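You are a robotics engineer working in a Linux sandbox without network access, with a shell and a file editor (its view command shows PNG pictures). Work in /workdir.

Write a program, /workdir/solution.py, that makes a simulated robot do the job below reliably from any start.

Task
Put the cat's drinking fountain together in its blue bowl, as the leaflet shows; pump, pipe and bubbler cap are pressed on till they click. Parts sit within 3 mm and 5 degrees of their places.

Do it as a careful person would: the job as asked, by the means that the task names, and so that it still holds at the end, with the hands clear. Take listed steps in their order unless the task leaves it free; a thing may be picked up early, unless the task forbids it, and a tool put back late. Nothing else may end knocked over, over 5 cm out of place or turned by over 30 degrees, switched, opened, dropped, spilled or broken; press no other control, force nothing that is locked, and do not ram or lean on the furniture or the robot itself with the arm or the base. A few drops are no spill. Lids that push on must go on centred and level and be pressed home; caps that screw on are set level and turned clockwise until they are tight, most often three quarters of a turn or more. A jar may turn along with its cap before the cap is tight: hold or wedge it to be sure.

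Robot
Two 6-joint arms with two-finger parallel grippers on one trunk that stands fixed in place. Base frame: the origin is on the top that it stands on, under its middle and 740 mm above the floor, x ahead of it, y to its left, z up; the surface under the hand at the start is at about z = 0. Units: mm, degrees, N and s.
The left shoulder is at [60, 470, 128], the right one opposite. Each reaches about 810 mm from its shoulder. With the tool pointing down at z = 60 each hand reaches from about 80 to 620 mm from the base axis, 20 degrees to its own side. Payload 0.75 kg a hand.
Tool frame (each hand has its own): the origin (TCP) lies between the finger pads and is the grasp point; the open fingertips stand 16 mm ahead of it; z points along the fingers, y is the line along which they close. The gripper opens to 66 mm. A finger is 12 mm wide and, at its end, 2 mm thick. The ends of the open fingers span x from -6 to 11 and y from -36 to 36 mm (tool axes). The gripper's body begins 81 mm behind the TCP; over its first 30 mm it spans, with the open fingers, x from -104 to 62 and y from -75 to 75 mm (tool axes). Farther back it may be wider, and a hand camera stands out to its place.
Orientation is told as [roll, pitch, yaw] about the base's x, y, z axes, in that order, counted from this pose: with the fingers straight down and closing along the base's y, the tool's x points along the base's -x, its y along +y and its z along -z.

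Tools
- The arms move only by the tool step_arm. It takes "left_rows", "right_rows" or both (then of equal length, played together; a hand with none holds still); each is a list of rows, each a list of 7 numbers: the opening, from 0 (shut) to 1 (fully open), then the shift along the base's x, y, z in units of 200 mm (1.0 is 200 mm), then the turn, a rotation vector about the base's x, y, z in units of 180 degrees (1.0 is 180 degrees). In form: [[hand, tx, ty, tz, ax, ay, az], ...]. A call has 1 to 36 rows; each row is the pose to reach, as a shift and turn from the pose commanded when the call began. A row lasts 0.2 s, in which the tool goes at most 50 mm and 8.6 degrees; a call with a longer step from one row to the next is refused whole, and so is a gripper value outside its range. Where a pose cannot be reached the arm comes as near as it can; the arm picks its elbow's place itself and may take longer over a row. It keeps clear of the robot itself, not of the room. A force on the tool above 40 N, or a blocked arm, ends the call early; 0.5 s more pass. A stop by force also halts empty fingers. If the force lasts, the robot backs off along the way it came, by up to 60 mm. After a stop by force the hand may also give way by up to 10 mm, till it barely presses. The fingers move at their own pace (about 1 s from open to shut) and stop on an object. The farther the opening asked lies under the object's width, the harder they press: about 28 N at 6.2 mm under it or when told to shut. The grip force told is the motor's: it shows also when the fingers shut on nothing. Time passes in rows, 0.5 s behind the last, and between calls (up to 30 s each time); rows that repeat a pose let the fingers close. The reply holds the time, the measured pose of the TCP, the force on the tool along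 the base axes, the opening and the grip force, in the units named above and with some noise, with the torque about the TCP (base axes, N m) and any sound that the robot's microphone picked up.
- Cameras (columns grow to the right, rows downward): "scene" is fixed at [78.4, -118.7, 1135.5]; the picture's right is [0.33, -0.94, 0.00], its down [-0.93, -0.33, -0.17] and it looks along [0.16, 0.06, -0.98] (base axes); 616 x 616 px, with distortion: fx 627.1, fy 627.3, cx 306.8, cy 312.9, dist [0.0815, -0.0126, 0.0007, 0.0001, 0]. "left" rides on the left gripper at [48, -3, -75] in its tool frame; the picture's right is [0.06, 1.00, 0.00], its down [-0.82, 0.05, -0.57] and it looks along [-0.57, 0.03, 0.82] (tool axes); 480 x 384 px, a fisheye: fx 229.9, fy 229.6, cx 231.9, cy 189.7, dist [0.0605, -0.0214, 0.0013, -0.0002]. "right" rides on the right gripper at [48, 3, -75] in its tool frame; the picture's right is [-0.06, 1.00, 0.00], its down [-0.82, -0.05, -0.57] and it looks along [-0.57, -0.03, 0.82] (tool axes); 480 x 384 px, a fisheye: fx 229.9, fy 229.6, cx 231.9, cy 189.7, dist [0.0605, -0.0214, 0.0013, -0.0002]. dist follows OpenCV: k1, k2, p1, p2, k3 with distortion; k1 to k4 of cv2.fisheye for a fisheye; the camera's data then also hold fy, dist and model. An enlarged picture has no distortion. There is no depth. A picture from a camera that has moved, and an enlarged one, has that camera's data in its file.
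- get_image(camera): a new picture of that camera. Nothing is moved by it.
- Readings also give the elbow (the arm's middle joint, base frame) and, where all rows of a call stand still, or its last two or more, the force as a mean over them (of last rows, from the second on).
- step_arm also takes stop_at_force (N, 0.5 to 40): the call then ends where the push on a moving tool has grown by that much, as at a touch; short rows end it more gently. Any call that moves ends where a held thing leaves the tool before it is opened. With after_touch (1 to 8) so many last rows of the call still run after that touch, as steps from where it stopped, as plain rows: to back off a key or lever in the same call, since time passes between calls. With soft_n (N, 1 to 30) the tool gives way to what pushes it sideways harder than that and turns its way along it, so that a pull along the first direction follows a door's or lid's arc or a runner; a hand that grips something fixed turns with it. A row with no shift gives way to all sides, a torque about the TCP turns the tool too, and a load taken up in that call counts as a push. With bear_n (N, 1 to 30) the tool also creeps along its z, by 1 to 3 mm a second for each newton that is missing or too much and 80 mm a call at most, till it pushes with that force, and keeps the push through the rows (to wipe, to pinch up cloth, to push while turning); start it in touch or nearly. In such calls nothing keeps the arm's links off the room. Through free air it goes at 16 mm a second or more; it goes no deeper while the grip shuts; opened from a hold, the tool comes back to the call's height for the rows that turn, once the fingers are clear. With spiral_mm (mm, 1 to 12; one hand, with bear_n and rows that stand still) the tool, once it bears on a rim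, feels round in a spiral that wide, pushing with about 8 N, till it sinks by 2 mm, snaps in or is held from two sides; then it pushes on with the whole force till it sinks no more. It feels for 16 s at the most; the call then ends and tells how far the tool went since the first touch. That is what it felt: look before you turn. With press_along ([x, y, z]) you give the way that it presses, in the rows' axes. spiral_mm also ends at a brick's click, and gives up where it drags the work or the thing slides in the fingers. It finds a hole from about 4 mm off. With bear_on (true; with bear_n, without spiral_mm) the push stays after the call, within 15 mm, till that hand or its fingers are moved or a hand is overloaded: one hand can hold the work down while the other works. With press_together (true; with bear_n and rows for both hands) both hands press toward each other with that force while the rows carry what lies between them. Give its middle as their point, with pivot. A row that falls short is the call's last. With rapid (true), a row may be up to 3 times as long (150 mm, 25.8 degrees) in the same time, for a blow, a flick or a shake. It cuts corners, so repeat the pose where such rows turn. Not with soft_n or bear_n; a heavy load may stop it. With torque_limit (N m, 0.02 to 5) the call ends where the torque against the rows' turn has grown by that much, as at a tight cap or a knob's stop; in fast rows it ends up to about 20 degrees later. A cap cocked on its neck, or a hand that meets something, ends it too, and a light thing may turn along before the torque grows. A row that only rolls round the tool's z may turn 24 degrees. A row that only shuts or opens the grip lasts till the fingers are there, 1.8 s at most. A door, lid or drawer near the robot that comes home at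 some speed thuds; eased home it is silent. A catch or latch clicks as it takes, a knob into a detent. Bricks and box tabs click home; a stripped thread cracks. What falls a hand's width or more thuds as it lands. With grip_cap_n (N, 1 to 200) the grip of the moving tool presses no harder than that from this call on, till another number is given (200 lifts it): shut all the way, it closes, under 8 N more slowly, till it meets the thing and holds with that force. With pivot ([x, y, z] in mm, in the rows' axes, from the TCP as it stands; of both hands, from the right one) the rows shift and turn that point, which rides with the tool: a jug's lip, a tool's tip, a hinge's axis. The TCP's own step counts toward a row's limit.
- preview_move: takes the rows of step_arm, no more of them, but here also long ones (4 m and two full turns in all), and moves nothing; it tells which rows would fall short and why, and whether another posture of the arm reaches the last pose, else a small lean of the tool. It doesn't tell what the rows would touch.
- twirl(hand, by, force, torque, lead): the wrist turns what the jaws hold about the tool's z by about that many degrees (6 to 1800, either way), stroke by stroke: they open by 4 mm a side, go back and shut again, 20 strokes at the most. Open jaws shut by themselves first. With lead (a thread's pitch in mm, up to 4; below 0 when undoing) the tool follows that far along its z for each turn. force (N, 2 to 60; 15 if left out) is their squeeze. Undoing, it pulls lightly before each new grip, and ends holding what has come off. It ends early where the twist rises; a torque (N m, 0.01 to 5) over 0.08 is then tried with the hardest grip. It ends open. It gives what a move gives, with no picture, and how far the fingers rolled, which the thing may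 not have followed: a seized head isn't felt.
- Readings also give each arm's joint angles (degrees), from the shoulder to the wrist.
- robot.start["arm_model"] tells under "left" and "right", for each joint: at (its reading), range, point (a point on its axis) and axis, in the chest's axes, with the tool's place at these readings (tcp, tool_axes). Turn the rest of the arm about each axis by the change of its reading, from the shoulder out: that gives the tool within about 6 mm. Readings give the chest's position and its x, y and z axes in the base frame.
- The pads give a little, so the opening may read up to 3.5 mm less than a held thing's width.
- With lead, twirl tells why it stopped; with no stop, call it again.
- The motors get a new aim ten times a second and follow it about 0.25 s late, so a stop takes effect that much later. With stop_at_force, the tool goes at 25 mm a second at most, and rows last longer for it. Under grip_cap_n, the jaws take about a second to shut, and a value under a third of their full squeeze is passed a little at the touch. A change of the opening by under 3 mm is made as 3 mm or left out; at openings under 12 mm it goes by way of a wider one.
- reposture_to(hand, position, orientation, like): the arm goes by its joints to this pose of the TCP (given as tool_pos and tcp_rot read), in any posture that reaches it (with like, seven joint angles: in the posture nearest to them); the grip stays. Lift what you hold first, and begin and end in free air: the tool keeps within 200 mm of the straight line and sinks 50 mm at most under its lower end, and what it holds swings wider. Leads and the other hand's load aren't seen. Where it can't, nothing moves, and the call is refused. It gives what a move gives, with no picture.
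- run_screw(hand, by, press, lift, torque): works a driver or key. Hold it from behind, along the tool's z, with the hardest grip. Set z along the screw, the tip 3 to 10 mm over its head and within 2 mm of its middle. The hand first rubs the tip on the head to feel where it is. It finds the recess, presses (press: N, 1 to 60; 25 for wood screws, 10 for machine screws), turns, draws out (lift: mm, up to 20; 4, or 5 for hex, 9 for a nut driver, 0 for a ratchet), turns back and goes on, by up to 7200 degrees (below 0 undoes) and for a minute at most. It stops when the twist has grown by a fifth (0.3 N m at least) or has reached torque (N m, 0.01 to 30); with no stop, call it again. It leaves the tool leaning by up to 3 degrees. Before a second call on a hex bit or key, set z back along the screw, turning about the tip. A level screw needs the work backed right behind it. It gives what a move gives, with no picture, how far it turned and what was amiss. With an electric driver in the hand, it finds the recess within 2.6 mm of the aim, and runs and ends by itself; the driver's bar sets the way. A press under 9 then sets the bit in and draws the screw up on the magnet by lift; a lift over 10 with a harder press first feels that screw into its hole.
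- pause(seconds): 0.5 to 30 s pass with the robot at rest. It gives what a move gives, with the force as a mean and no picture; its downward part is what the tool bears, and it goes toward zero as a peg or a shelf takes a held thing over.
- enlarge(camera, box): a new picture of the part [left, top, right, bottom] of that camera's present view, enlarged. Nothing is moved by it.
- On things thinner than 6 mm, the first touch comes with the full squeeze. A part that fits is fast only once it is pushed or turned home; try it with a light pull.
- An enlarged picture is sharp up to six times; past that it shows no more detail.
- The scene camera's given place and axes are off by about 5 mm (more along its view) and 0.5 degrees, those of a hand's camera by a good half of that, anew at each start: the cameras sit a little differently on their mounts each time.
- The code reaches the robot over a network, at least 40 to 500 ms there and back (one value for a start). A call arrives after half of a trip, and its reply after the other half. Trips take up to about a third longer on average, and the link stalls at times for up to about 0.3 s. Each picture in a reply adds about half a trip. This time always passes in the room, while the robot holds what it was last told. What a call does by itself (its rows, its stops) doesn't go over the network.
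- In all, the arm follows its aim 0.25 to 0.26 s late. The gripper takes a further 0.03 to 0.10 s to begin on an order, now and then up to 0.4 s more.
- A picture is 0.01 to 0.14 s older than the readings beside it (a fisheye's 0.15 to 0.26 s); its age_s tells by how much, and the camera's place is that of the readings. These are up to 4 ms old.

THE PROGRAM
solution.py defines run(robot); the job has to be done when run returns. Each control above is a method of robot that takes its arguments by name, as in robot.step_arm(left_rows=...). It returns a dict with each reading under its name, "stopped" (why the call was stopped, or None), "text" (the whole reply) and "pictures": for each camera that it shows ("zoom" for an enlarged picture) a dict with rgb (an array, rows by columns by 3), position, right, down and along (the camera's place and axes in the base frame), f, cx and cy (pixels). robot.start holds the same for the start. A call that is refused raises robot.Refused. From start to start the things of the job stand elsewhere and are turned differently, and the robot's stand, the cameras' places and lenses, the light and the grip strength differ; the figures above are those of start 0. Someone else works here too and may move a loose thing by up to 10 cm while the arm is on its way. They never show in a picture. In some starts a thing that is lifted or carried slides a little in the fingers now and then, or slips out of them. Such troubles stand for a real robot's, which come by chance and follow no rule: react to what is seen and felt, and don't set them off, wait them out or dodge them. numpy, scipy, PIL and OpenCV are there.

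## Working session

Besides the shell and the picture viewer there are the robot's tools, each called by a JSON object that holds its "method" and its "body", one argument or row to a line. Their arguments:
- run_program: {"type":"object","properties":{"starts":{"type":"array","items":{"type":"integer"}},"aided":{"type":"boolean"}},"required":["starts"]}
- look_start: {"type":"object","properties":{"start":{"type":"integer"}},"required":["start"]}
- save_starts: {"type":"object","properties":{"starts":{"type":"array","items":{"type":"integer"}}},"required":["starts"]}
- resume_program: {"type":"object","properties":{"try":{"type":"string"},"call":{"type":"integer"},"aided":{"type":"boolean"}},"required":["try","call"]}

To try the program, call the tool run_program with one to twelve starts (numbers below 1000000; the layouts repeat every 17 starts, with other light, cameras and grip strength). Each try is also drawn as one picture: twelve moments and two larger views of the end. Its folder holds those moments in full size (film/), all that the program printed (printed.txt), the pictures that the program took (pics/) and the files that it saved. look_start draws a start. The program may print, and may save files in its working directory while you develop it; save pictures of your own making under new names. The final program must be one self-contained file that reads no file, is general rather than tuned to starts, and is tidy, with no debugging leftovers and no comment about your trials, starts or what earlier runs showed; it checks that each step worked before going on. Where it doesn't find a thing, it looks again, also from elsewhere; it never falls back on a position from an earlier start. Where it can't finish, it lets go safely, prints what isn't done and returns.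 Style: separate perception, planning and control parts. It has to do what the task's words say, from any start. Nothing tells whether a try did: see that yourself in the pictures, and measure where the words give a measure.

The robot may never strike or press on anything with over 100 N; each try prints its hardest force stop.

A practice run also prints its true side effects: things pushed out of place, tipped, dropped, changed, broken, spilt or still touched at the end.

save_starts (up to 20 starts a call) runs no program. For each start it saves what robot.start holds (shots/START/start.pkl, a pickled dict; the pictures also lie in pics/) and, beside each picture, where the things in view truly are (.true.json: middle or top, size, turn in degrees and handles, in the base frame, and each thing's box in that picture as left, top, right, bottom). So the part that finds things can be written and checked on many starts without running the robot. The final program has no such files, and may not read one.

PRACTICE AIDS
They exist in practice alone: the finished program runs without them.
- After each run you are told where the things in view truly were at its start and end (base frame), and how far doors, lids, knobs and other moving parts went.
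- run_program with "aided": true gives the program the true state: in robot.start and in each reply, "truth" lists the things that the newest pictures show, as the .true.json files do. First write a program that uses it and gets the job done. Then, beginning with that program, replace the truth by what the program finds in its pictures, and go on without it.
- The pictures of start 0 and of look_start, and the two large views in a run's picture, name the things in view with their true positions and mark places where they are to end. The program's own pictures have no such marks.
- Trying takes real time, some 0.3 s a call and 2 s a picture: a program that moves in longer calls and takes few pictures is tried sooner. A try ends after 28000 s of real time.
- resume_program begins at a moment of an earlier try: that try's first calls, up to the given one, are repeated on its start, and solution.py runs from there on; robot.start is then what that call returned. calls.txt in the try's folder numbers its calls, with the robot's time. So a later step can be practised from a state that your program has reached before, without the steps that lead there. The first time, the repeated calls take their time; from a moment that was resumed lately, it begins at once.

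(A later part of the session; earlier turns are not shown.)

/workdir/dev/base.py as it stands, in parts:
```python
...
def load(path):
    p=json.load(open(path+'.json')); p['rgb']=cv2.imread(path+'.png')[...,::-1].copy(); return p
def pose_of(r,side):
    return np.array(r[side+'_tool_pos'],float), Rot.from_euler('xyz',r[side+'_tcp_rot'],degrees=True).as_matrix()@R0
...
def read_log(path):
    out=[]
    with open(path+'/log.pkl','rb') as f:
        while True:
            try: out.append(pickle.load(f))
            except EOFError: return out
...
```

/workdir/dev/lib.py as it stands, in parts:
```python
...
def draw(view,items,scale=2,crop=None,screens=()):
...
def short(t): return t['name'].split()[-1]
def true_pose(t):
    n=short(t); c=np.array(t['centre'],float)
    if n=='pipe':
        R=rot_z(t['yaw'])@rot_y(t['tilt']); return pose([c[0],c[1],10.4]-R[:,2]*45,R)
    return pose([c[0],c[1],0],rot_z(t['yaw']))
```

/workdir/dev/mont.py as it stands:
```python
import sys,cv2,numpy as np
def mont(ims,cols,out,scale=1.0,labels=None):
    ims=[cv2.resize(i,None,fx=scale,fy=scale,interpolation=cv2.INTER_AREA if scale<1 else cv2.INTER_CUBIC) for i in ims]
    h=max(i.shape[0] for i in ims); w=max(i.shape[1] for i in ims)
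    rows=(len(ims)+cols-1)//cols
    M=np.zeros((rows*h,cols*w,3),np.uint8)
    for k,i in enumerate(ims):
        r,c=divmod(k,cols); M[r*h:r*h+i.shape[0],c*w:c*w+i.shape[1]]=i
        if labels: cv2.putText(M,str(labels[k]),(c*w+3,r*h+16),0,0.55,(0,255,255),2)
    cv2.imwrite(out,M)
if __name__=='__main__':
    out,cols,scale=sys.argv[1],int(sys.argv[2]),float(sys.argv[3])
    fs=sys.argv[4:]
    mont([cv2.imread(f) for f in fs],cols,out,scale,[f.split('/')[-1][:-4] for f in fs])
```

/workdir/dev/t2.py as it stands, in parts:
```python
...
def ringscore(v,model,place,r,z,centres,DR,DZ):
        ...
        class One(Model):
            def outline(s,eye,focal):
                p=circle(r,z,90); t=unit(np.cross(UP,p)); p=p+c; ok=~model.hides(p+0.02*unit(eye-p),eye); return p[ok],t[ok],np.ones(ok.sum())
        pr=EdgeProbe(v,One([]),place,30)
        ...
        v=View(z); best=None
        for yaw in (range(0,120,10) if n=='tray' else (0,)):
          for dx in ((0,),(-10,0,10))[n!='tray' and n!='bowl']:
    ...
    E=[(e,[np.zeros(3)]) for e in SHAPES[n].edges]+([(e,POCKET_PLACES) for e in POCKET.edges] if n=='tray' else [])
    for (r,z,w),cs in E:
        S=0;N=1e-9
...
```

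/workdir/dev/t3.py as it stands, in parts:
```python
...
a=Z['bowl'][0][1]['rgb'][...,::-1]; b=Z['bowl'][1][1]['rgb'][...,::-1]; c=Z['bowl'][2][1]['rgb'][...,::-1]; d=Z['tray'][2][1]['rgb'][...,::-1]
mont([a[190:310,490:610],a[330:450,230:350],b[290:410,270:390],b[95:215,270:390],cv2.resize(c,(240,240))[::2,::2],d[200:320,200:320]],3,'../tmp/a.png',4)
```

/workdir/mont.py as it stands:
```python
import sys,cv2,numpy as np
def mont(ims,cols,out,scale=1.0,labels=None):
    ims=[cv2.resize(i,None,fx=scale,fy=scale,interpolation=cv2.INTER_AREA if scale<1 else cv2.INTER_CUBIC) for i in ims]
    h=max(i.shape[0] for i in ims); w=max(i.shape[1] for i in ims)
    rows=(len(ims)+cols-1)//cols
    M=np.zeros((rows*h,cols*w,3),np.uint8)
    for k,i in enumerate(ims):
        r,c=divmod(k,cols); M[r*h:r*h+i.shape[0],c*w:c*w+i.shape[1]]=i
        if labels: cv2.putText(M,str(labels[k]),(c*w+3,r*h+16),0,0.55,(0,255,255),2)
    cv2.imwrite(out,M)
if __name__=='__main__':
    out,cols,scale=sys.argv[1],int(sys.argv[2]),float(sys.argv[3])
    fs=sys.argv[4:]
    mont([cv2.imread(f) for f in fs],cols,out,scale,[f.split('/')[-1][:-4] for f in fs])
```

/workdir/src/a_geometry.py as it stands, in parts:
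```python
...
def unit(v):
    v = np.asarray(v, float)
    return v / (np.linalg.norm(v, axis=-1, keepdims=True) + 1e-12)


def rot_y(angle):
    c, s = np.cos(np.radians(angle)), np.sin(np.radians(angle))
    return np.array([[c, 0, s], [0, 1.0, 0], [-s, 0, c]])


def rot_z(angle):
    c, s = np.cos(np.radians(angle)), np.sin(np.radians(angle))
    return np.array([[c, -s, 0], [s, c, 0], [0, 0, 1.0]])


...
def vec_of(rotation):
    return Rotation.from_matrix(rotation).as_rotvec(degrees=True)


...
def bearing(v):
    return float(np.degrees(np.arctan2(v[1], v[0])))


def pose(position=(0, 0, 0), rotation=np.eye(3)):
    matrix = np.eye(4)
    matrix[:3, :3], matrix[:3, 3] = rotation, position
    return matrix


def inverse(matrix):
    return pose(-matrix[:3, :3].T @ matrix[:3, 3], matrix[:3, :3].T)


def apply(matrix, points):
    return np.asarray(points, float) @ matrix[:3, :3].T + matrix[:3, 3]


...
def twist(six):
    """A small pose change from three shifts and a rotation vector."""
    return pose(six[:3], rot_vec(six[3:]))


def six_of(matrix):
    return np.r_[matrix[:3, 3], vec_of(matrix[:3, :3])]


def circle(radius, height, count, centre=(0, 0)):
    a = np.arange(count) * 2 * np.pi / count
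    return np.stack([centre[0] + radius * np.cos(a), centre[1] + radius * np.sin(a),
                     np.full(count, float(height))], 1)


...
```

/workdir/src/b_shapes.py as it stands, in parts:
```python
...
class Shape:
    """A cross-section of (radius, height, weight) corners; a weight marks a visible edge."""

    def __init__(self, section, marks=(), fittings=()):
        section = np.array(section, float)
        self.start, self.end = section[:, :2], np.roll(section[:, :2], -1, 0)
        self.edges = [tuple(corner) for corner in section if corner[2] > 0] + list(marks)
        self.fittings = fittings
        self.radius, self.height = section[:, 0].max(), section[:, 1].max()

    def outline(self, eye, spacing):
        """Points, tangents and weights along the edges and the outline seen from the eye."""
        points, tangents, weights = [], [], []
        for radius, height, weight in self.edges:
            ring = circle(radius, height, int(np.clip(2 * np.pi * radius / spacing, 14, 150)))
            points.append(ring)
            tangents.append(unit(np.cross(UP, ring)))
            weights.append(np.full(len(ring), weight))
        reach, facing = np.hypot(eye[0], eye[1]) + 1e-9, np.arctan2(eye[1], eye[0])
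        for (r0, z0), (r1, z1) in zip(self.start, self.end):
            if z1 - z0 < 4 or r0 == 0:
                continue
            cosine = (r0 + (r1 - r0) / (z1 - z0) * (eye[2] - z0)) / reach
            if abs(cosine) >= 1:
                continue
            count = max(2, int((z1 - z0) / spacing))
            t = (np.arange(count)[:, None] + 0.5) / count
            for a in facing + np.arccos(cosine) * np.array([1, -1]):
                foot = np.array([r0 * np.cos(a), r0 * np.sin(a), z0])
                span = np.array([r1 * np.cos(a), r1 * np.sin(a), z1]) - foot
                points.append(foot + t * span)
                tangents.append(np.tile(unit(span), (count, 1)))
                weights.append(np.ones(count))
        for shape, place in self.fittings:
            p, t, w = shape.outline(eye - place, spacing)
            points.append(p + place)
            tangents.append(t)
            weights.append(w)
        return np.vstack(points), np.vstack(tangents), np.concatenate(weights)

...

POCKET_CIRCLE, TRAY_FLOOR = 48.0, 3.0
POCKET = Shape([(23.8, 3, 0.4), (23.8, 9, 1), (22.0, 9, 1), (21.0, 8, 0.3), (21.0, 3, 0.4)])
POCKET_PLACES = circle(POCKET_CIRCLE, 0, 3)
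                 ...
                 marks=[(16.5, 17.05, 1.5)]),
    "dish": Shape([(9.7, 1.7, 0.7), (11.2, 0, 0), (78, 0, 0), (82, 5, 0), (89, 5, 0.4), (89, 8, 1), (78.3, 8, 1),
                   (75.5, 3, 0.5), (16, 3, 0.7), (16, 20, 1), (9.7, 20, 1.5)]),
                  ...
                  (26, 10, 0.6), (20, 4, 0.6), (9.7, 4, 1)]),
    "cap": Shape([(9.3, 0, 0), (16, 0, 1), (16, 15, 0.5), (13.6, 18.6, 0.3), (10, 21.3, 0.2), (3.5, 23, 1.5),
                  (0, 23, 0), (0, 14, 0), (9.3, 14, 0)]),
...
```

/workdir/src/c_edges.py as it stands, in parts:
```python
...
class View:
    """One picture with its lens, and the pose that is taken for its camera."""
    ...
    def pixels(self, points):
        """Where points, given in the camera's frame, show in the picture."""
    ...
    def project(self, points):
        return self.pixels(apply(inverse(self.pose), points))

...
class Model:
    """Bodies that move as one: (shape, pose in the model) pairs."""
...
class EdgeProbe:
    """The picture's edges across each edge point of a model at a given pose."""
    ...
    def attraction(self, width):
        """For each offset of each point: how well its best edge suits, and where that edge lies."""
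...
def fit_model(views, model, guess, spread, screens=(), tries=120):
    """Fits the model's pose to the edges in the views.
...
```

View /workdir/tmp/a.png

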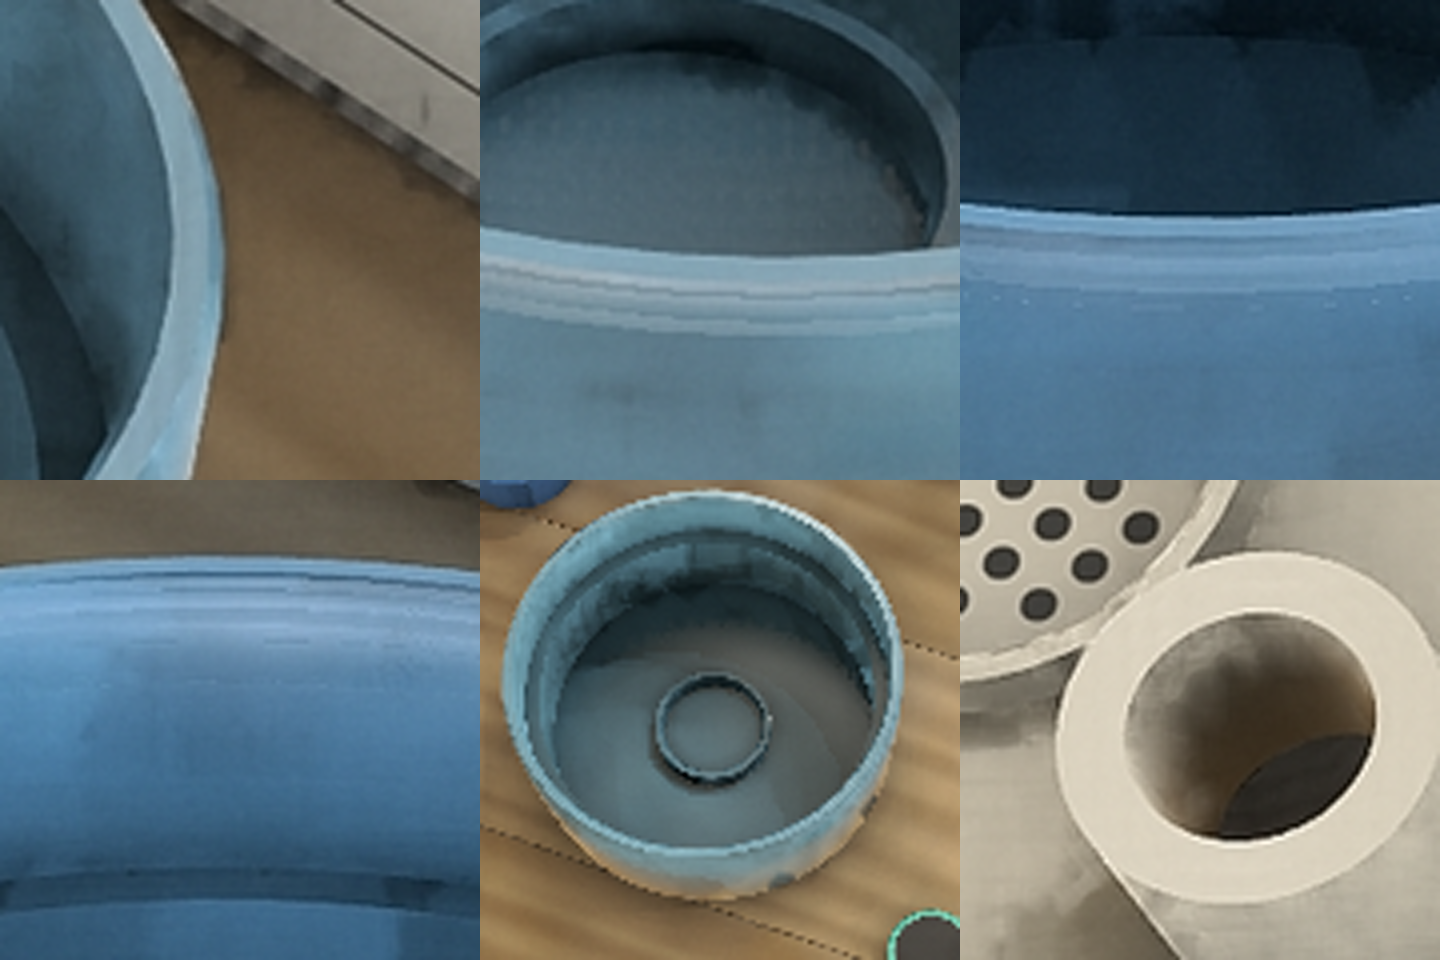

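```bash
cd /workdir/dev; python3 - <<'E'
s=open('../src/b_shapes.py').read()
s=s.replace('''    """A cross-section of (radius, height, weight) corners; a weight marks a visible edge."""''','''    """A cross-section of (radius, height, weight) corners, anticlockwise, and painted circles.

    The weight tells how well a corner shows where it does not lie on the outline.
    """''')
s=s.replace('''        self.edges = [tuple(corner) for corner in section if corner[2] > 0] + list(marks)
''','''        faces = (self.end - self.start)[:, ::-1] * [1, -1]
        self.edges = [(*corner, np.array([faces[i - 1], faces[i]])) for i, corner in enumerate(section) if corner[0]]
        self.edges += [(*mark, np.zeros((2, 2))) for mark in marks]
''')
s=s.replace('''        for radius, height, weight in self.edges:
            ring = circle(radius, height, int(np.clip(2 * np.pi * radius / spacing, 14, 150)))
            points.append(ring)
            tangents.append(unit(np.cross(UP, ring)))
            weights.append(np.full(len(ring), weight))
''','''        for radius, height, weight, faces in self.edges:
            ring = circle(radius, height, int(np.clip(2 * np.pi * radius / spacing, 14, 150)))
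            sight = np.stack([ring[:, :2] @ eye[:2] / radius - radius, eye[2] - ring[:, 2]], 1)
            weight = np.where((sight @ faces.T).prod(1) < 0, max(weight, 1.0), weight)
            ring = ring[weight > 0]
            points.append(ring)
            tangents.append(unit(ring[:, [1, 0, 2]] * [-1, 1, 0]))
            weights.append(weight[weight > 0])
''')
s=s.replace("if z1 - z0 < 4 or r0 == 0:","if z1 - z0 < 2.6 or r0 == 0:").replace("count = max(2, int((z1","count = max(1, int((z1")
s=s.replace("48.0, 3.0","47.0, 3.0").replace("(22.0, 9, 1), (21.0, 8, 0.3), (21.0, 3, 0.4)","(22.0, 9, 0.7), (20.8, 7.8, 0.2), (20.8, 3.3, 0.4)")
i=s.index('    "bowl"'); j=s.index('    "pump"')
s=s[:i]+'''    "bowl": Shape([(0, 0, 0), (79, 0, 0), (80.5, 2, 0), (87, 75, 0), (88, 77.5, 0), (87.3, 79.3, 0), (85.5, 80, 0),
                   (83.7, 79.3, 0), (83, 77.5, 0.2), (81.4, 48, 0.7), (75, 48, 0.8), (74, 6, 0.3), (26.5, 6, 0.3),
                   (26.5, 12, 1), (23.7, 12, 0.8), (22.6, 10.8, 0), (22.6, 6, 0.4), (0, 6, 0)]),
'''+s[j:]
s=s.replace("(16, 15, 0.5), (13.6, 18.6, 0.3), (10, 21.3, 0.2), (3.5, 23, 1.5)","(16, 15, 0.2), (13.6, 18.6, 0), (10, 21.3, 0), (3.5, 23, 1.5)")
s=s.replace("(89, 5, 0.4), (89, 8, 1)","(89, 5, 0), (89, 8, 0.7)")
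open('../src/b_shapes.py','w').write(s)
t=open('t2.py').read()
t=t.replace("p=circle(r,z,90); t=unit(np.cross(UP,p)); p=p+c;","p=circle(r,z,90); sight=np.stack([p[:,:2]@(eye-c)[:2]/r-r,eye[2]-p[:,2]],1); p=p[(w>0)|((sight@faces.T).prod(1)<0)]; t=unit(np.cross(UP,p)); p=p+c;").replace("for (r,z,w),cs in E","for (r,z,w,faces),cs in E").replace("range(0,120,10) if","(30,) if")
open('t2.py','w').write(t)
E
OMP_NUM_THREADS=1 python3 t2.py bowl cap
```

```text
bowl [np.float64(0.53), np.float64(0.49), np.float64(0.54), np.float64(0.54)]
   (79.0,0.0) 0.73 -> (81.0,1.5) 0.85;   (80.5,2.0) 0.35 -> (82.5,4.6) 0.75;   (88.0,77.5) 0.38 -> (86.4,78.7) 0.67;   (87.3,79.3) 0.11 -> (86.9,77.7) 0.80;   (83.7,79.3) 0.88 -> (83.6,79.2) 0.89;   (83.0,77.5) 0.37 -> (83.3,78.3) 0.61;   (81.4,48.0) 0.75 -> (81.5,47.9) 0.76;   (75.0,48.0) 0.72 -> (75.0,48.0) 0.72;   (74.0,6.0) 0.52 -> (74.0,5.7) 0.56;   (26.5,6.0) 0.68 -> (26.4,5.8) 0.68;   (26.5,12.0) 0.86 -> (26.5,12.1) 0.86;   (23.7,12.0) 0.72 -> (23.9,12.0) 0.82;   (22.6,10.8) 0.58 -> (23.9,12.1) 0.79;   (22.6,6.0) 0.60 -> (22.6,3.0) 0.66;
cap [np.float64(0.85), np.float64(0.78), np.float64(0.9)]
   (16.0,0.0) 0.79 -> (16.0,0.0) 0.79;   (16.0,15.0) 0.44 -> (16.1,14.6) 0.45;   (13.6,18.6) 0.75 -> (12.5,19.8) 0.87;   (10.0,21.3) 0.87 -> (12.0,20.1) 0.92;   (3.5,23.0) 0.89 -> (3.5,23.0) 0.89;
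```

```bash
cd /workdir/dev; sed -i 's/(87, 75, 0), (88, 77.5, 0), (87.3, 79.3, 0), (85.5, 80, 0),/(86.8, 75, 0), (87.4, 77.3, 0), (86.6, 78.9, 0), (85.2, 79.8, 0),/; s/(83.7, 79.3, 0), (83, 77.5, 0.2)/(83.7, 79.3, 0), (83.1, 77.8, 0.2)/; s/(23.7, 12, 0.8), (22.6, 10.8, 0), (22.6, 6, 0.4)/(23.9, 12, 0.8), (22.7, 10.8, 0), (22.7, 6, 0.2)/; s/(13.6, 18.6, 0), (10, 21.3, 0), (3.5/(12.2, 20, 0), (7, 22.3, 0), (3.5/' ../src/b_shapes.py
cat > t4.py <<'E'
from lib import *
from base import pose_of
# pictures of the fingers: (view, gap, mount as given, run key)
D=[]
for run in ('006_start16','006_start0'):
    L=read_log('../runs/'+run); last=None; cnt={}
    for n,k,r in L:
        if n in('start','step_arm'): last=r
        elif k['camera']!='scene':
            s=k['camera']; cnt[s]=cnt.get(s,0)+1
            if cnt[s]>6: continue
            v=View(list(r['pictures'].values())[0]); D.append((v,last[s+'_finger_gap'],inverse(pose(*pose_of(last,s)))@v.pose,run+s,s))
print([d[1] for d in D[:6]])
for i in range(17):
    d=pickle.load(open(f'../shots/{i}/start.pkl','rb'))
    for s in('left','right'):
        v=View(d['pictures'][s]); D.append((v,d[s+'_finger_gap'],inverse(pose(*pose_of(d,s)))@v.pose,str(i)+s,s))
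M={s:np.mean([d[2] for d in D if d[4]==s],0) for s in('left','right')}
for s in M: print(s,M[s][:3,3],np.std([d[2][:3,3] for d in D if d[4]==s],0),np.round(M[s][:3,:3],4).tolist())
v0=D[0][0]; mt=D[0][2]
def tri(pa,pb):
    f=lambda X:np.r_[v0.pixels(apply(inverse(mt),X-[0,D[0][1]/2,0]))-np.array(pa)/1.2,v0.pixels(apply(inverse(mt),X-[0,D[3][1]/2,0]))-np.array(pb)/1.2]
    r=least_squares(f,[0,0,0.]); return r.x,np.abs(r.fun).max()
def tri2(pa,pb):
    f=lambda X:np.r_[v0.pixels(apply(inverse(mt),X+[0,D[0][1]/2,0]))-np.array(pa)/1.2,v0.pixels(apply(inverse(mt),X+[0,D[3][1]/2,0]))-np.array(pb)/1.2]
    r=least_squares(f,[0,0,0.]); return r.x,np.abs(r.fun).max()
print('A',tri((195,170),(253,171)),tri2((372,179),(316,174)))
print('B',tri((198,190),(256,191)),tri2((367,200),(313,194)))
print('inner end',tri((133,400),(208,415)),tri2((421,402),(352,416)))
print('knuckle',tri((75,223),(182,230)),tri2((490,240),(415,240)))
pickle.dump((D,M),open('fing.pkl','wb'))
E
python3 t4.py
```

```text
[65.9, 65.9, 44.1, 21.8, 0.0, 0.0]
left [ 47.57  -2.76 -75.79] [0.16 0.15 0.17] [[0.0594, -0.8166, -0.5742], [0.9982, 0.0487, 0.0341], [0.0001, -0.5752, 0.818]]
right [ 47.65   2.95 -76.22] [0.49 0.53 0.21] [[-0.0601, -0.8168, -0.5737], [0.9982, -0.0489, -0.0349], [0.0004, -0.5748, 0.8183]]
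A (array([ 6.22,  1.43, 18.8 ]), np.float64(0.3752069563320788)) (array([ 6.77,  3.02, 18.27]), np.float64(0.19433504290921633))
B (array([-0.43,  2.9 , 15.41]), np.float64(0.5399925791399767)) (array([-1.98,  2.92, 17.98]), np.float64(0.9831332998418247))
inner end (array([-30.01,  -5.83, -53.11]), np.float64(1.1811785639895334)) (array([-29.75,  11.38, -52.61]), np.float64(2.1477078269788876))
knuckle (array([ 21.16,  -6.08, -39.72]), np.float64(0.4756527376119095)) (array([ 16.5 ,  17.25, -32.78]), np.float64(1.3778852038972218))
```

```bash
cd /workdir/dev; cat > t5.py <<'E'
from lib import *
D,M=pickle.load(open('fing.pkl','rb'))
V=np.array([[6.5,1.2,17],[22,20,-28],[6.5,0,17],[-1.5,0,17],[-1.5,0,17],[-22,6,-33.]])
class W:
    def __init__(s,gap,V): s.gap=gap; s.V=V
    def outline(s,eye,focal):
        P=[];T=[];s.idx=[]
        for sg in(1,-1):
            for e,(n,lo,hi) in enumerate(((26,.04,.75 if s.gap>40 else .5),(8,.2,.8),(26,.04,1))):
                if s.gap<10 and e>0: continue
                a,b=(s.V[2*e:2*e+2]+[0,s.gap/2,0])*[1,sg,1]; t=np.linspace(lo,hi,n)
                P.append(a+t[:,None]*(b-a)); T.append(np.tile(unit(b-a),(n,1))); s.idx+=[(e,sg,x) for x in t]
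        P=np.vstack(P); s.P=P; return P,np.vstack(T),np.ones(len(P))
keys=sorted({d[3] for d in D}); off={}
for it in range(4):
    obs=[]
    for k in keys:
        ds=[d for d in D if d[3]==k]; d=ds[0]
        for e in ds: e[0].pose=M[e[4]]
        w=W(d[1],V); f=fit_model([d[0]],w,off.get(k,pose()),[2.5,2.5,2.5,.3,.3,.3] if it<2 else [.5,.5,.5,.1,.1,.1],tries=300); off[k]=f.pose
        if f.support<0.45: print(k,'poor',f.support,end='; '); continue
        for v,gap,_,_,s in ds:
            w=W(gap,V); pr=EdgeProbe(v,w,f.pose,8); b,t=pr.attraction(3.0 if it<2 else 1.0); c=len(pr.offsets)//2
            ids=[w.idx[np.argmin(np.linalg.norm(w.P-p,axis=1))] for p in pr.points]; ok=b[:,c]>0.4
            obs.append((keys.index(k),v,gap,np.array(ids)[ok],(pr.pixels+pr.normals*t[:,c,None])[ok],pr.normals[ok]))
    def res(x):
        Vv=x[:18].reshape(6,3); out=[(Vv-V0).ravel()/3,(x[18:].reshape(-1,6)/[2.5,2.5,2.5,.3,.3,.3]).ravel()*0.3]
        for ki,v,gap,ids,px,nr in obs:
            e=ids[:,0].astype(int); P=(Vv[2*e]+ids[:,2:]*(Vv[2*e+1]-Vv[2*e])+[0,gap/2,0]); P[:,1]*=ids[:,1]
            out.append(((v.project(apply(twist(x[18+6*ki:24+6*ki]),P))-px)*nr).sum(1))
        return np.concatenate(out)
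    V0=V.copy(); r=least_squares(res,np.r_[V.ravel(),np.concatenate([six_of(off[k]) for k in keys])],loss='soft_l1',f_scale=0.3,max_nfev=8)
    V=r.x[:18].reshape(6,3); X=r.x[18:].reshape(-1,6)
    for k,x in zip(keys,X): off[k]=twist(x)
    print('\n',V.round(2).tolist(),np.median(np.abs(r.fun)))
for s in('left','right'): Y=X[[s in k for k in keys]]; print(s,Y.mean(0),Y.std(0))
for k in keys[:8]: print(k,six_of(off[k]))
mont([draw(d[0],[(W(d[1],V),off[d[3]])],1) for d in D[:6]+D[18:21]],3,'../tmp/a.png')
E
OMP_NUM_THREADS=1 python3 t5.py
```

```text
 [[7.66, 1.41, 14.57], [22.18, 18.9, -35.27], [2.06, 0.03, 17.7], [-5.13, -0.11, 17.35], [-3.24, 0.04, 16.01], [-18.94, 4.54, -27.05]] 0.24420693968904064

 [[10.02, 2.39, 9.2], [18.92, 21.37, -34.13], [1.92, -0.04, 18.07], [-5.18, 0.21, 16.44], [-3.06, 0.12, 15.92], [-17.19, 4.06, -23.28]] 0.16739346745483996

 [[10.0, 2.54, 8.33], [18.63, 20.86, -34.38], [2.17, -0.15, 17.4], [-4.55, 0.25, 14.8], [-2.61, 0.06, 15.79], [-16.5, 3.88, -23.37]] 0.10881524851340624

 [[10.04, 2.63, 7.97], [18.69, 20.71, -34.66], [2.46, -0.17, 16.58], [-4.53, 0.2, 14.59], [-2.31, 0.0, 15.71], [-16.1, 3.78, -23.29]] 0.10307234882667748
left [ 0.37 -0.13  0.2   0.25  0.    0.2 ] [2.41 1.62 3.11 0.19 0.15 0.27]
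right [ 0.56 -0.59 -1.66 -0.01  0.01 -0.17] [1.77 2.   2.53 0.14 0.16 0.25]
006_start0left [ 3.59 -1.36 -1.9  -0.   -0.11  0.21]
006_start0right [-0.14  0.86 -4.64  0.1  -0.31  0.23]
006_start16left [-0.45  2.07  1.53 -0.12 -0.3  -0.44]
0left [ 3.59 -1.29 -1.86  0.27  0.13  0.36]
0right [ 0.    0.69 -5.05 -0.01 -0.15  0.07]
10left [-2.6  -1.1   3.67 -0.1   0.1  -0.02]
10right [ 1.86  4.37 -4.67  0.08 -0.21  0.12]
11left [ 1.72  2.08 -2.16  0.22 -0.04  0.09]
```

```bash
cd /workdir/dev; cat > ../src/d_hand.py <<'E'


# ======================================================================================
# The robot's build: fingers, hand camera and the arm's kinematics.
# ======================================================================================

FULL_OPENING = 66.0
FINGERTIP = 16.0


class Fingers:
    """The two fingers in the tool's frame, at a given opening."""

    EDGES = np.array([[(9.2, 0.8, 12.2), (16.1, 15.3, -21.9)],
                      [(1.1, -0.1, 16.2), (-3.1, 0.1, 15.0)],
                      [(-2.9, 0.15, 14.1), (-16.1, 3.8, -23.3)]])
    BLOCKS = ([(8.5, -0.3, 16.5), (8.5, 2, 16.5), (-3.5, -0.3, 16.5), (-3.5, 2, 16.5),
               (21, 6, -40), (21, 24, -40), (-32, 7.5, -58), (-32, 28, -58)],
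              [(23, 6.5, -33), (23, 27, -33), (27, 7, -44), (27, 29, -44),
               (20, 7, -85), (20, 34, -85), (-32, 8, -60), (-32, 8, -85), (-32, 34, -85), (-32, 30, -58)])

    def __init__(self, gap):
        self.gap = gap

    def both(self, points):
        one = np.asarray(points, float) + [0, self.gap / 2, 0]
        return one, one * [1, -1, 1]

    def outline(self, eye, focal):
        points, tangents = [], []
        for a, b in np.concatenate(self.both(self.EDGES)):
            count = int(np.linalg.norm(b - a) * 0.7) + 4
            points.append(np.linspace(a, b, count))
            tangents.append(np.tile(unit(b - a), (count, 1)))
        return np.vstack(points), np.vstack(tangents), np.ones(sum(map(len, points)))

    def blank(self, view, mount):
        """Marks the part of a hand camera's view that the gripper fills."""
        mask = np.zeros_like(view.clear)
        for block in self.BLOCKS:
            for corners in self.both(block):
                t = np.linspace(0, 1, 9)[:, None, None, None]
                points = apply(inverse(mount), (corners[:, None] * t + corners * (1 - t)).reshape(-1, 3))
                points = points[points[:, 2] > 0.35 * np.linalg.norm(points, axis=1)]
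                cv2.fillConvexPoly(mask, cv2.convexHull(view.pixels(points).round().astype(np.int32)), 1)
        if view.model == "fisheye":
            mask[-45:] = 1
        view.clear[cv2.dilate(mask, np.ones((5, 5), np.uint8)) > 0] = 0


class Linkage:
    """One arm's kinematics. Joint angles are counted alike for both arms."""

    def __init__(self, model, chest):
        points = np.array(model["point"]) + chest
        self.shoulder = points[1]
        self.upper, self.fore = np.linalg.norm(points[3] - points[1]), np.linalg.norm(points[5] - points[3])
        self.hand = np.linalg.norm(model["tcp"] + chest - points[5])
        sense = np.sign(model["axis"][0][2])
        self.sense = np.array([sense, 1, 1, sense, 1, sense])
        self.limits = np.delete(np.array(model["range"], float), 2, 0)
        self.bend = UPPER_ARM_BEND

    def frames(self, q):
        """The tool's pose, a point on each joint's axis, and the axes."""
        base = rot_z(q[0])
        elbow = self.shoulder + (base @ rot_y(q[1] + self.bend))[:, 2] * self.upper
        fore = base @ rot_y(q[1] + q[2])
        wrist = elbow + fore[:, 2] * self.fore
        rolled = fore @ rot_z(q[3])
        hand = rolled @ rot_y(q[4]) @ rot_z(q[5])
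        return (pose(wrist + hand[:, 2] * self.hand, hand),
                np.array([self.shoulder, self.shoulder, elbow, wrist, wrist, wrist]),
                np.array([UP, base[:, 1], base[:, 1], fore[:, 2], rolled[:, 1], hand[:, 2]]))

    def forward(self, q):
        return self.frames(q)[0]

    def jacobian(self, q):
        """The tool's shift (mm) and turn (degrees) for a degree of each joint."""
        tool, points, axes = self.frames(q)
        return np.vstack([np.radians(np.cross(axes, tool[:3, 3] - points)).T, axes.T])

    def solve(self, tool):
        """The elbow-up joint angles for a pose of the tool, or None beyond the arm's length."""
        wrist = tool[:3, 3] - tool[:3, 2] * self.hand - self.shoulder
        d = np.linalg.norm(wrist)
        if not 30 < d < self.upper + self.fore - 0.01:
            return None
        heading, slope = bearing(wrist), np.degrees(np.arctan2(np.hypot(wrist[0], wrist[1]), wrist[2]))
        inner = np.degrees(np.arccos((self.upper ** 2 + d * d - self.fore ** 2) / (2 * self.upper * d)))
        outer = np.degrees(np.arccos((self.fore ** 2 + d * d - self.upper ** 2) / (2 * self.fore * d)))
        m = (rot_z(heading) @ rot_y(slope + outer)).T @ tool[:3, :3]
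        return np.array([heading, slope - inner - self.bend, inner + outer + self.bend, bearing(m[:, 2]),
                         np.degrees(np.arccos(np.clip(m[2, 2], -1, 1))), bearing([-m[2, 0], m[2, 1]])])


UPPER_ARM_BEND = 11.225
E
cat >> lib.py <<'E'
def read_pose(r,s): return pose(r[s+'_tool_pos'],Rotation.from_euler('xyz',r[s+'_tcp_rot'],degrees=True).as_matrix()@TOOL_DOWN)
def truth_all(i):
    o={}
    for c in('scene','left','right'):
        for t in json.load(open(f'/workdir/shots/{i}/pics/000_{c}.true.json'))['things']:
            if short(t) in SHAPES or short(t)=='leaflet': o[(short(t),tuple(t['centre']))]=dict(t,yaw=t['yaw']+30*(short(t)=='tray'))
    return list(o.values())
E
cat > t6.py <<'E'
from lib import *
D,M=pickle.load(open('fing.pkl','rb'))
out=[];ims=[]
for run,i in (('006_start16',16),('006_start0',0)):
    L=read_log('../runs/'+run); st=L[0][2]; T=[t for t in truth_all(i) if short(t)!='leaflet']; mount={}; link={}
    for s in M:
        v=View(st['pictures'][s]); v.pose=M[s]; f=fit_model([v],Fingers(st[s+'_finger_gap']),pose(),[2.5,2.5,2.5,.01,.01,.01],tries=300)
        mount[s]=inverse(f.pose)@M[s]; link[s]=Linkage(st['arm_model'][s],np.array([0,0,128.]))
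    last=st; prev={s:link[s].solve(read_pose(st,s)) for s in M}; dirs={s:np.zeros(6) for s in M}
    for n,k,r in L[1:]:
        if n=='step_arm':
            last=r
            for s in M:
                q=link[s].solve(read_pose(r,s)); dirs[s]=np.clip(dirs[s]+(q-prev[s])/0.4,-1,1); prev[s]=q
        elif n=='get_image':
            s=k['camera']; v=View(r['pictures'][s]); tool=v.pose@inverse(M[s]); v.pose=tool@mount[s]
            Fingers(last[s+'_finger_gap']).blank(v,mount[s])
            o=pose(v.pose[:3,3]); m=Model([(SHAPES[short(t)],inverse(o)@true_pose(t)) for t in T])
            f=fit_model([v],m,o,[6,6,6,2.5,2.5,2.5],tries=400)
            if f.support<0.4:
                for j in range(5):
                    g=fit_model([v],m,o@twist(np.random.randn(6)*[4,4,4,2,2,2]),[6,6,6,2,2,2],tries=300)
                    if g.support>f.support: f=g
            true=o@inverse(f.pose)@tool; e=np.r_[true[:3,3]-tool[:3,3],vec_of(true[:3,:3]@tool[:3,:3].T)]
            sd=np.sqrt(np.diag(np.linalg.inv(f.information+1e-4*np.eye(6))))
            out.append(dict(run=run,side=s,q=link[s].solve(tool),true=true,tool=tool,dirs=dirs[s].copy(),sup=f.support,n=f.count,info=f.information,o=o,link=link[s]))
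            if len(out)%7==0: print(run,s,'%.2f'%f.support,f.count,e,sd)
            if len(out)%12==5:
                im=draw(v,[(m,f.pose)],1.25); im[cv2.resize(v.clear,im.shape[1::-1])==0,0]=120; ims.append(im)
pickle.dump([{k:v for k,v in o.items() if k!='link'} for o in out],open('cal.pkl','wb'))
print(np.round([o['sup'] for o in out],2))
mont(ims[:6],3,'../tmp/a.png')
E
time OMP_NUM_THREADS=1 python3 t6.py
```

```text
006_start16 left 0.59 925 [-0.33  1.15 -1.79 -1.16  0.22  1.79] [0.66 0.37 0.45 0.07 0.16 0.05]
006_start16 left 0.67 732 [-1.03  2.79 -0.96 -1.64  0.72  1.72] [0.86 0.42 0.45 0.11 0.2  0.09]
006_start16 left 0.65 723 [-1.35 -1.64 -2.04 -0.86 -0.14  1.68] [1.07 1.21 0.79 0.3  0.21 0.11]
006_start0 left 0.69 277 [ 0.26  1.15 -0.99  1.06  1.01 -0.62] [3.97 2.46 3.89 0.52 0.54 0.2 ]
006_start0 left 0.71 786 [ 3.33  3.43 -1.22  1.12 -0.46 -0.98] [0.5  0.4  0.31 0.07 0.14 0.05]
006_start0 left 0.72 953 [ 2.78  1.93 -1.91  1.48 -0.17 -0.66] [0.49 0.46 0.23 0.1  0.11 0.06]
006_start0 left 0.64 1026 [ 0.62  4.19 -3.25  1.05 -0.74 -0.76] [0.51 0.29 0.36 0.08 0.12 0.06]
006_start0 left 0.72 570 [ 1.35  2.68  0.33  1.69  0.11 -0.56] [0.94 2.29 0.65 0.52 0.23 0.11]
006_start0 left 0.66 913 [ 1.87  3.34 -2.46  1.21 -0.58 -1.31] [0.51 0.48 0.23 0.1  0.11 0.05]
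006_start0 right 0.61 934 [ 2.62 -2.36 -0.58  1.22  0.3   0.73] [0.49 0.31 0.31 0.07 0.12 0.07]
006_start0 right 0.59 949 [-0.26 -2.18  0.22  0.62  0.63  1.26] [0.6  0.47 0.35 0.08 0.14 0.05]
006_start0 right 0.70 419 [ 0.99 -3.09 -0.11  0.21  0.66  1.27] [1.02 1.11 0.82 0.21 0.2  0.07]
006_start0 right 0.64 644 [ 2.02 -2.59 -1.23  0.97  0.27  0.95] [0.62 0.4  0.47 0.11 0.13 0.08]
006_start0 right 0.64 574 [-0.98 -2.24 -1.16  0.4   0.08  1.22] [0.92 0.68 0.79 0.09 0.21 0.09]
[0.64 0.61 0.61 0.66 0.61 0.59 0.59 0.57 0.71 0.71 0.6  0.6  0.58 0.67 0.66 0.66 0.61 0.53 0.55 0.61 0.65 0.63 0.6  0.62 0.61 0.62 0.71 0.69 0.7  0.71 0.62 0.63 0.63 0.7  0.71 0.7  0.64 0.6  0.65
 0.65 0.74 0.72 0.69 0.73 0.72 0.65 0.73 0.74 0.64 0.61 0.63 0.69 0.73 0.69 0.64 0.72 0.71 0.61 0.7  0.68 0.66 0.68 0.66 0.66 0.67 0.67 0.67 0.58 0.61 0.61 0.73 0.74 0.7  0.59 0.63 0.64 0.59 0.58
 0.57 0.72 0.68 0.68 0.72 0.7  0.68 0.59 0.58 0.59 0.7  0.65 0.64 0.62 0.58 0.59 0.58 0.59 0.57 0.64 0.69 0.68]
real	0m40.874s
user	0m39.814s
sys	0m1.060s
```

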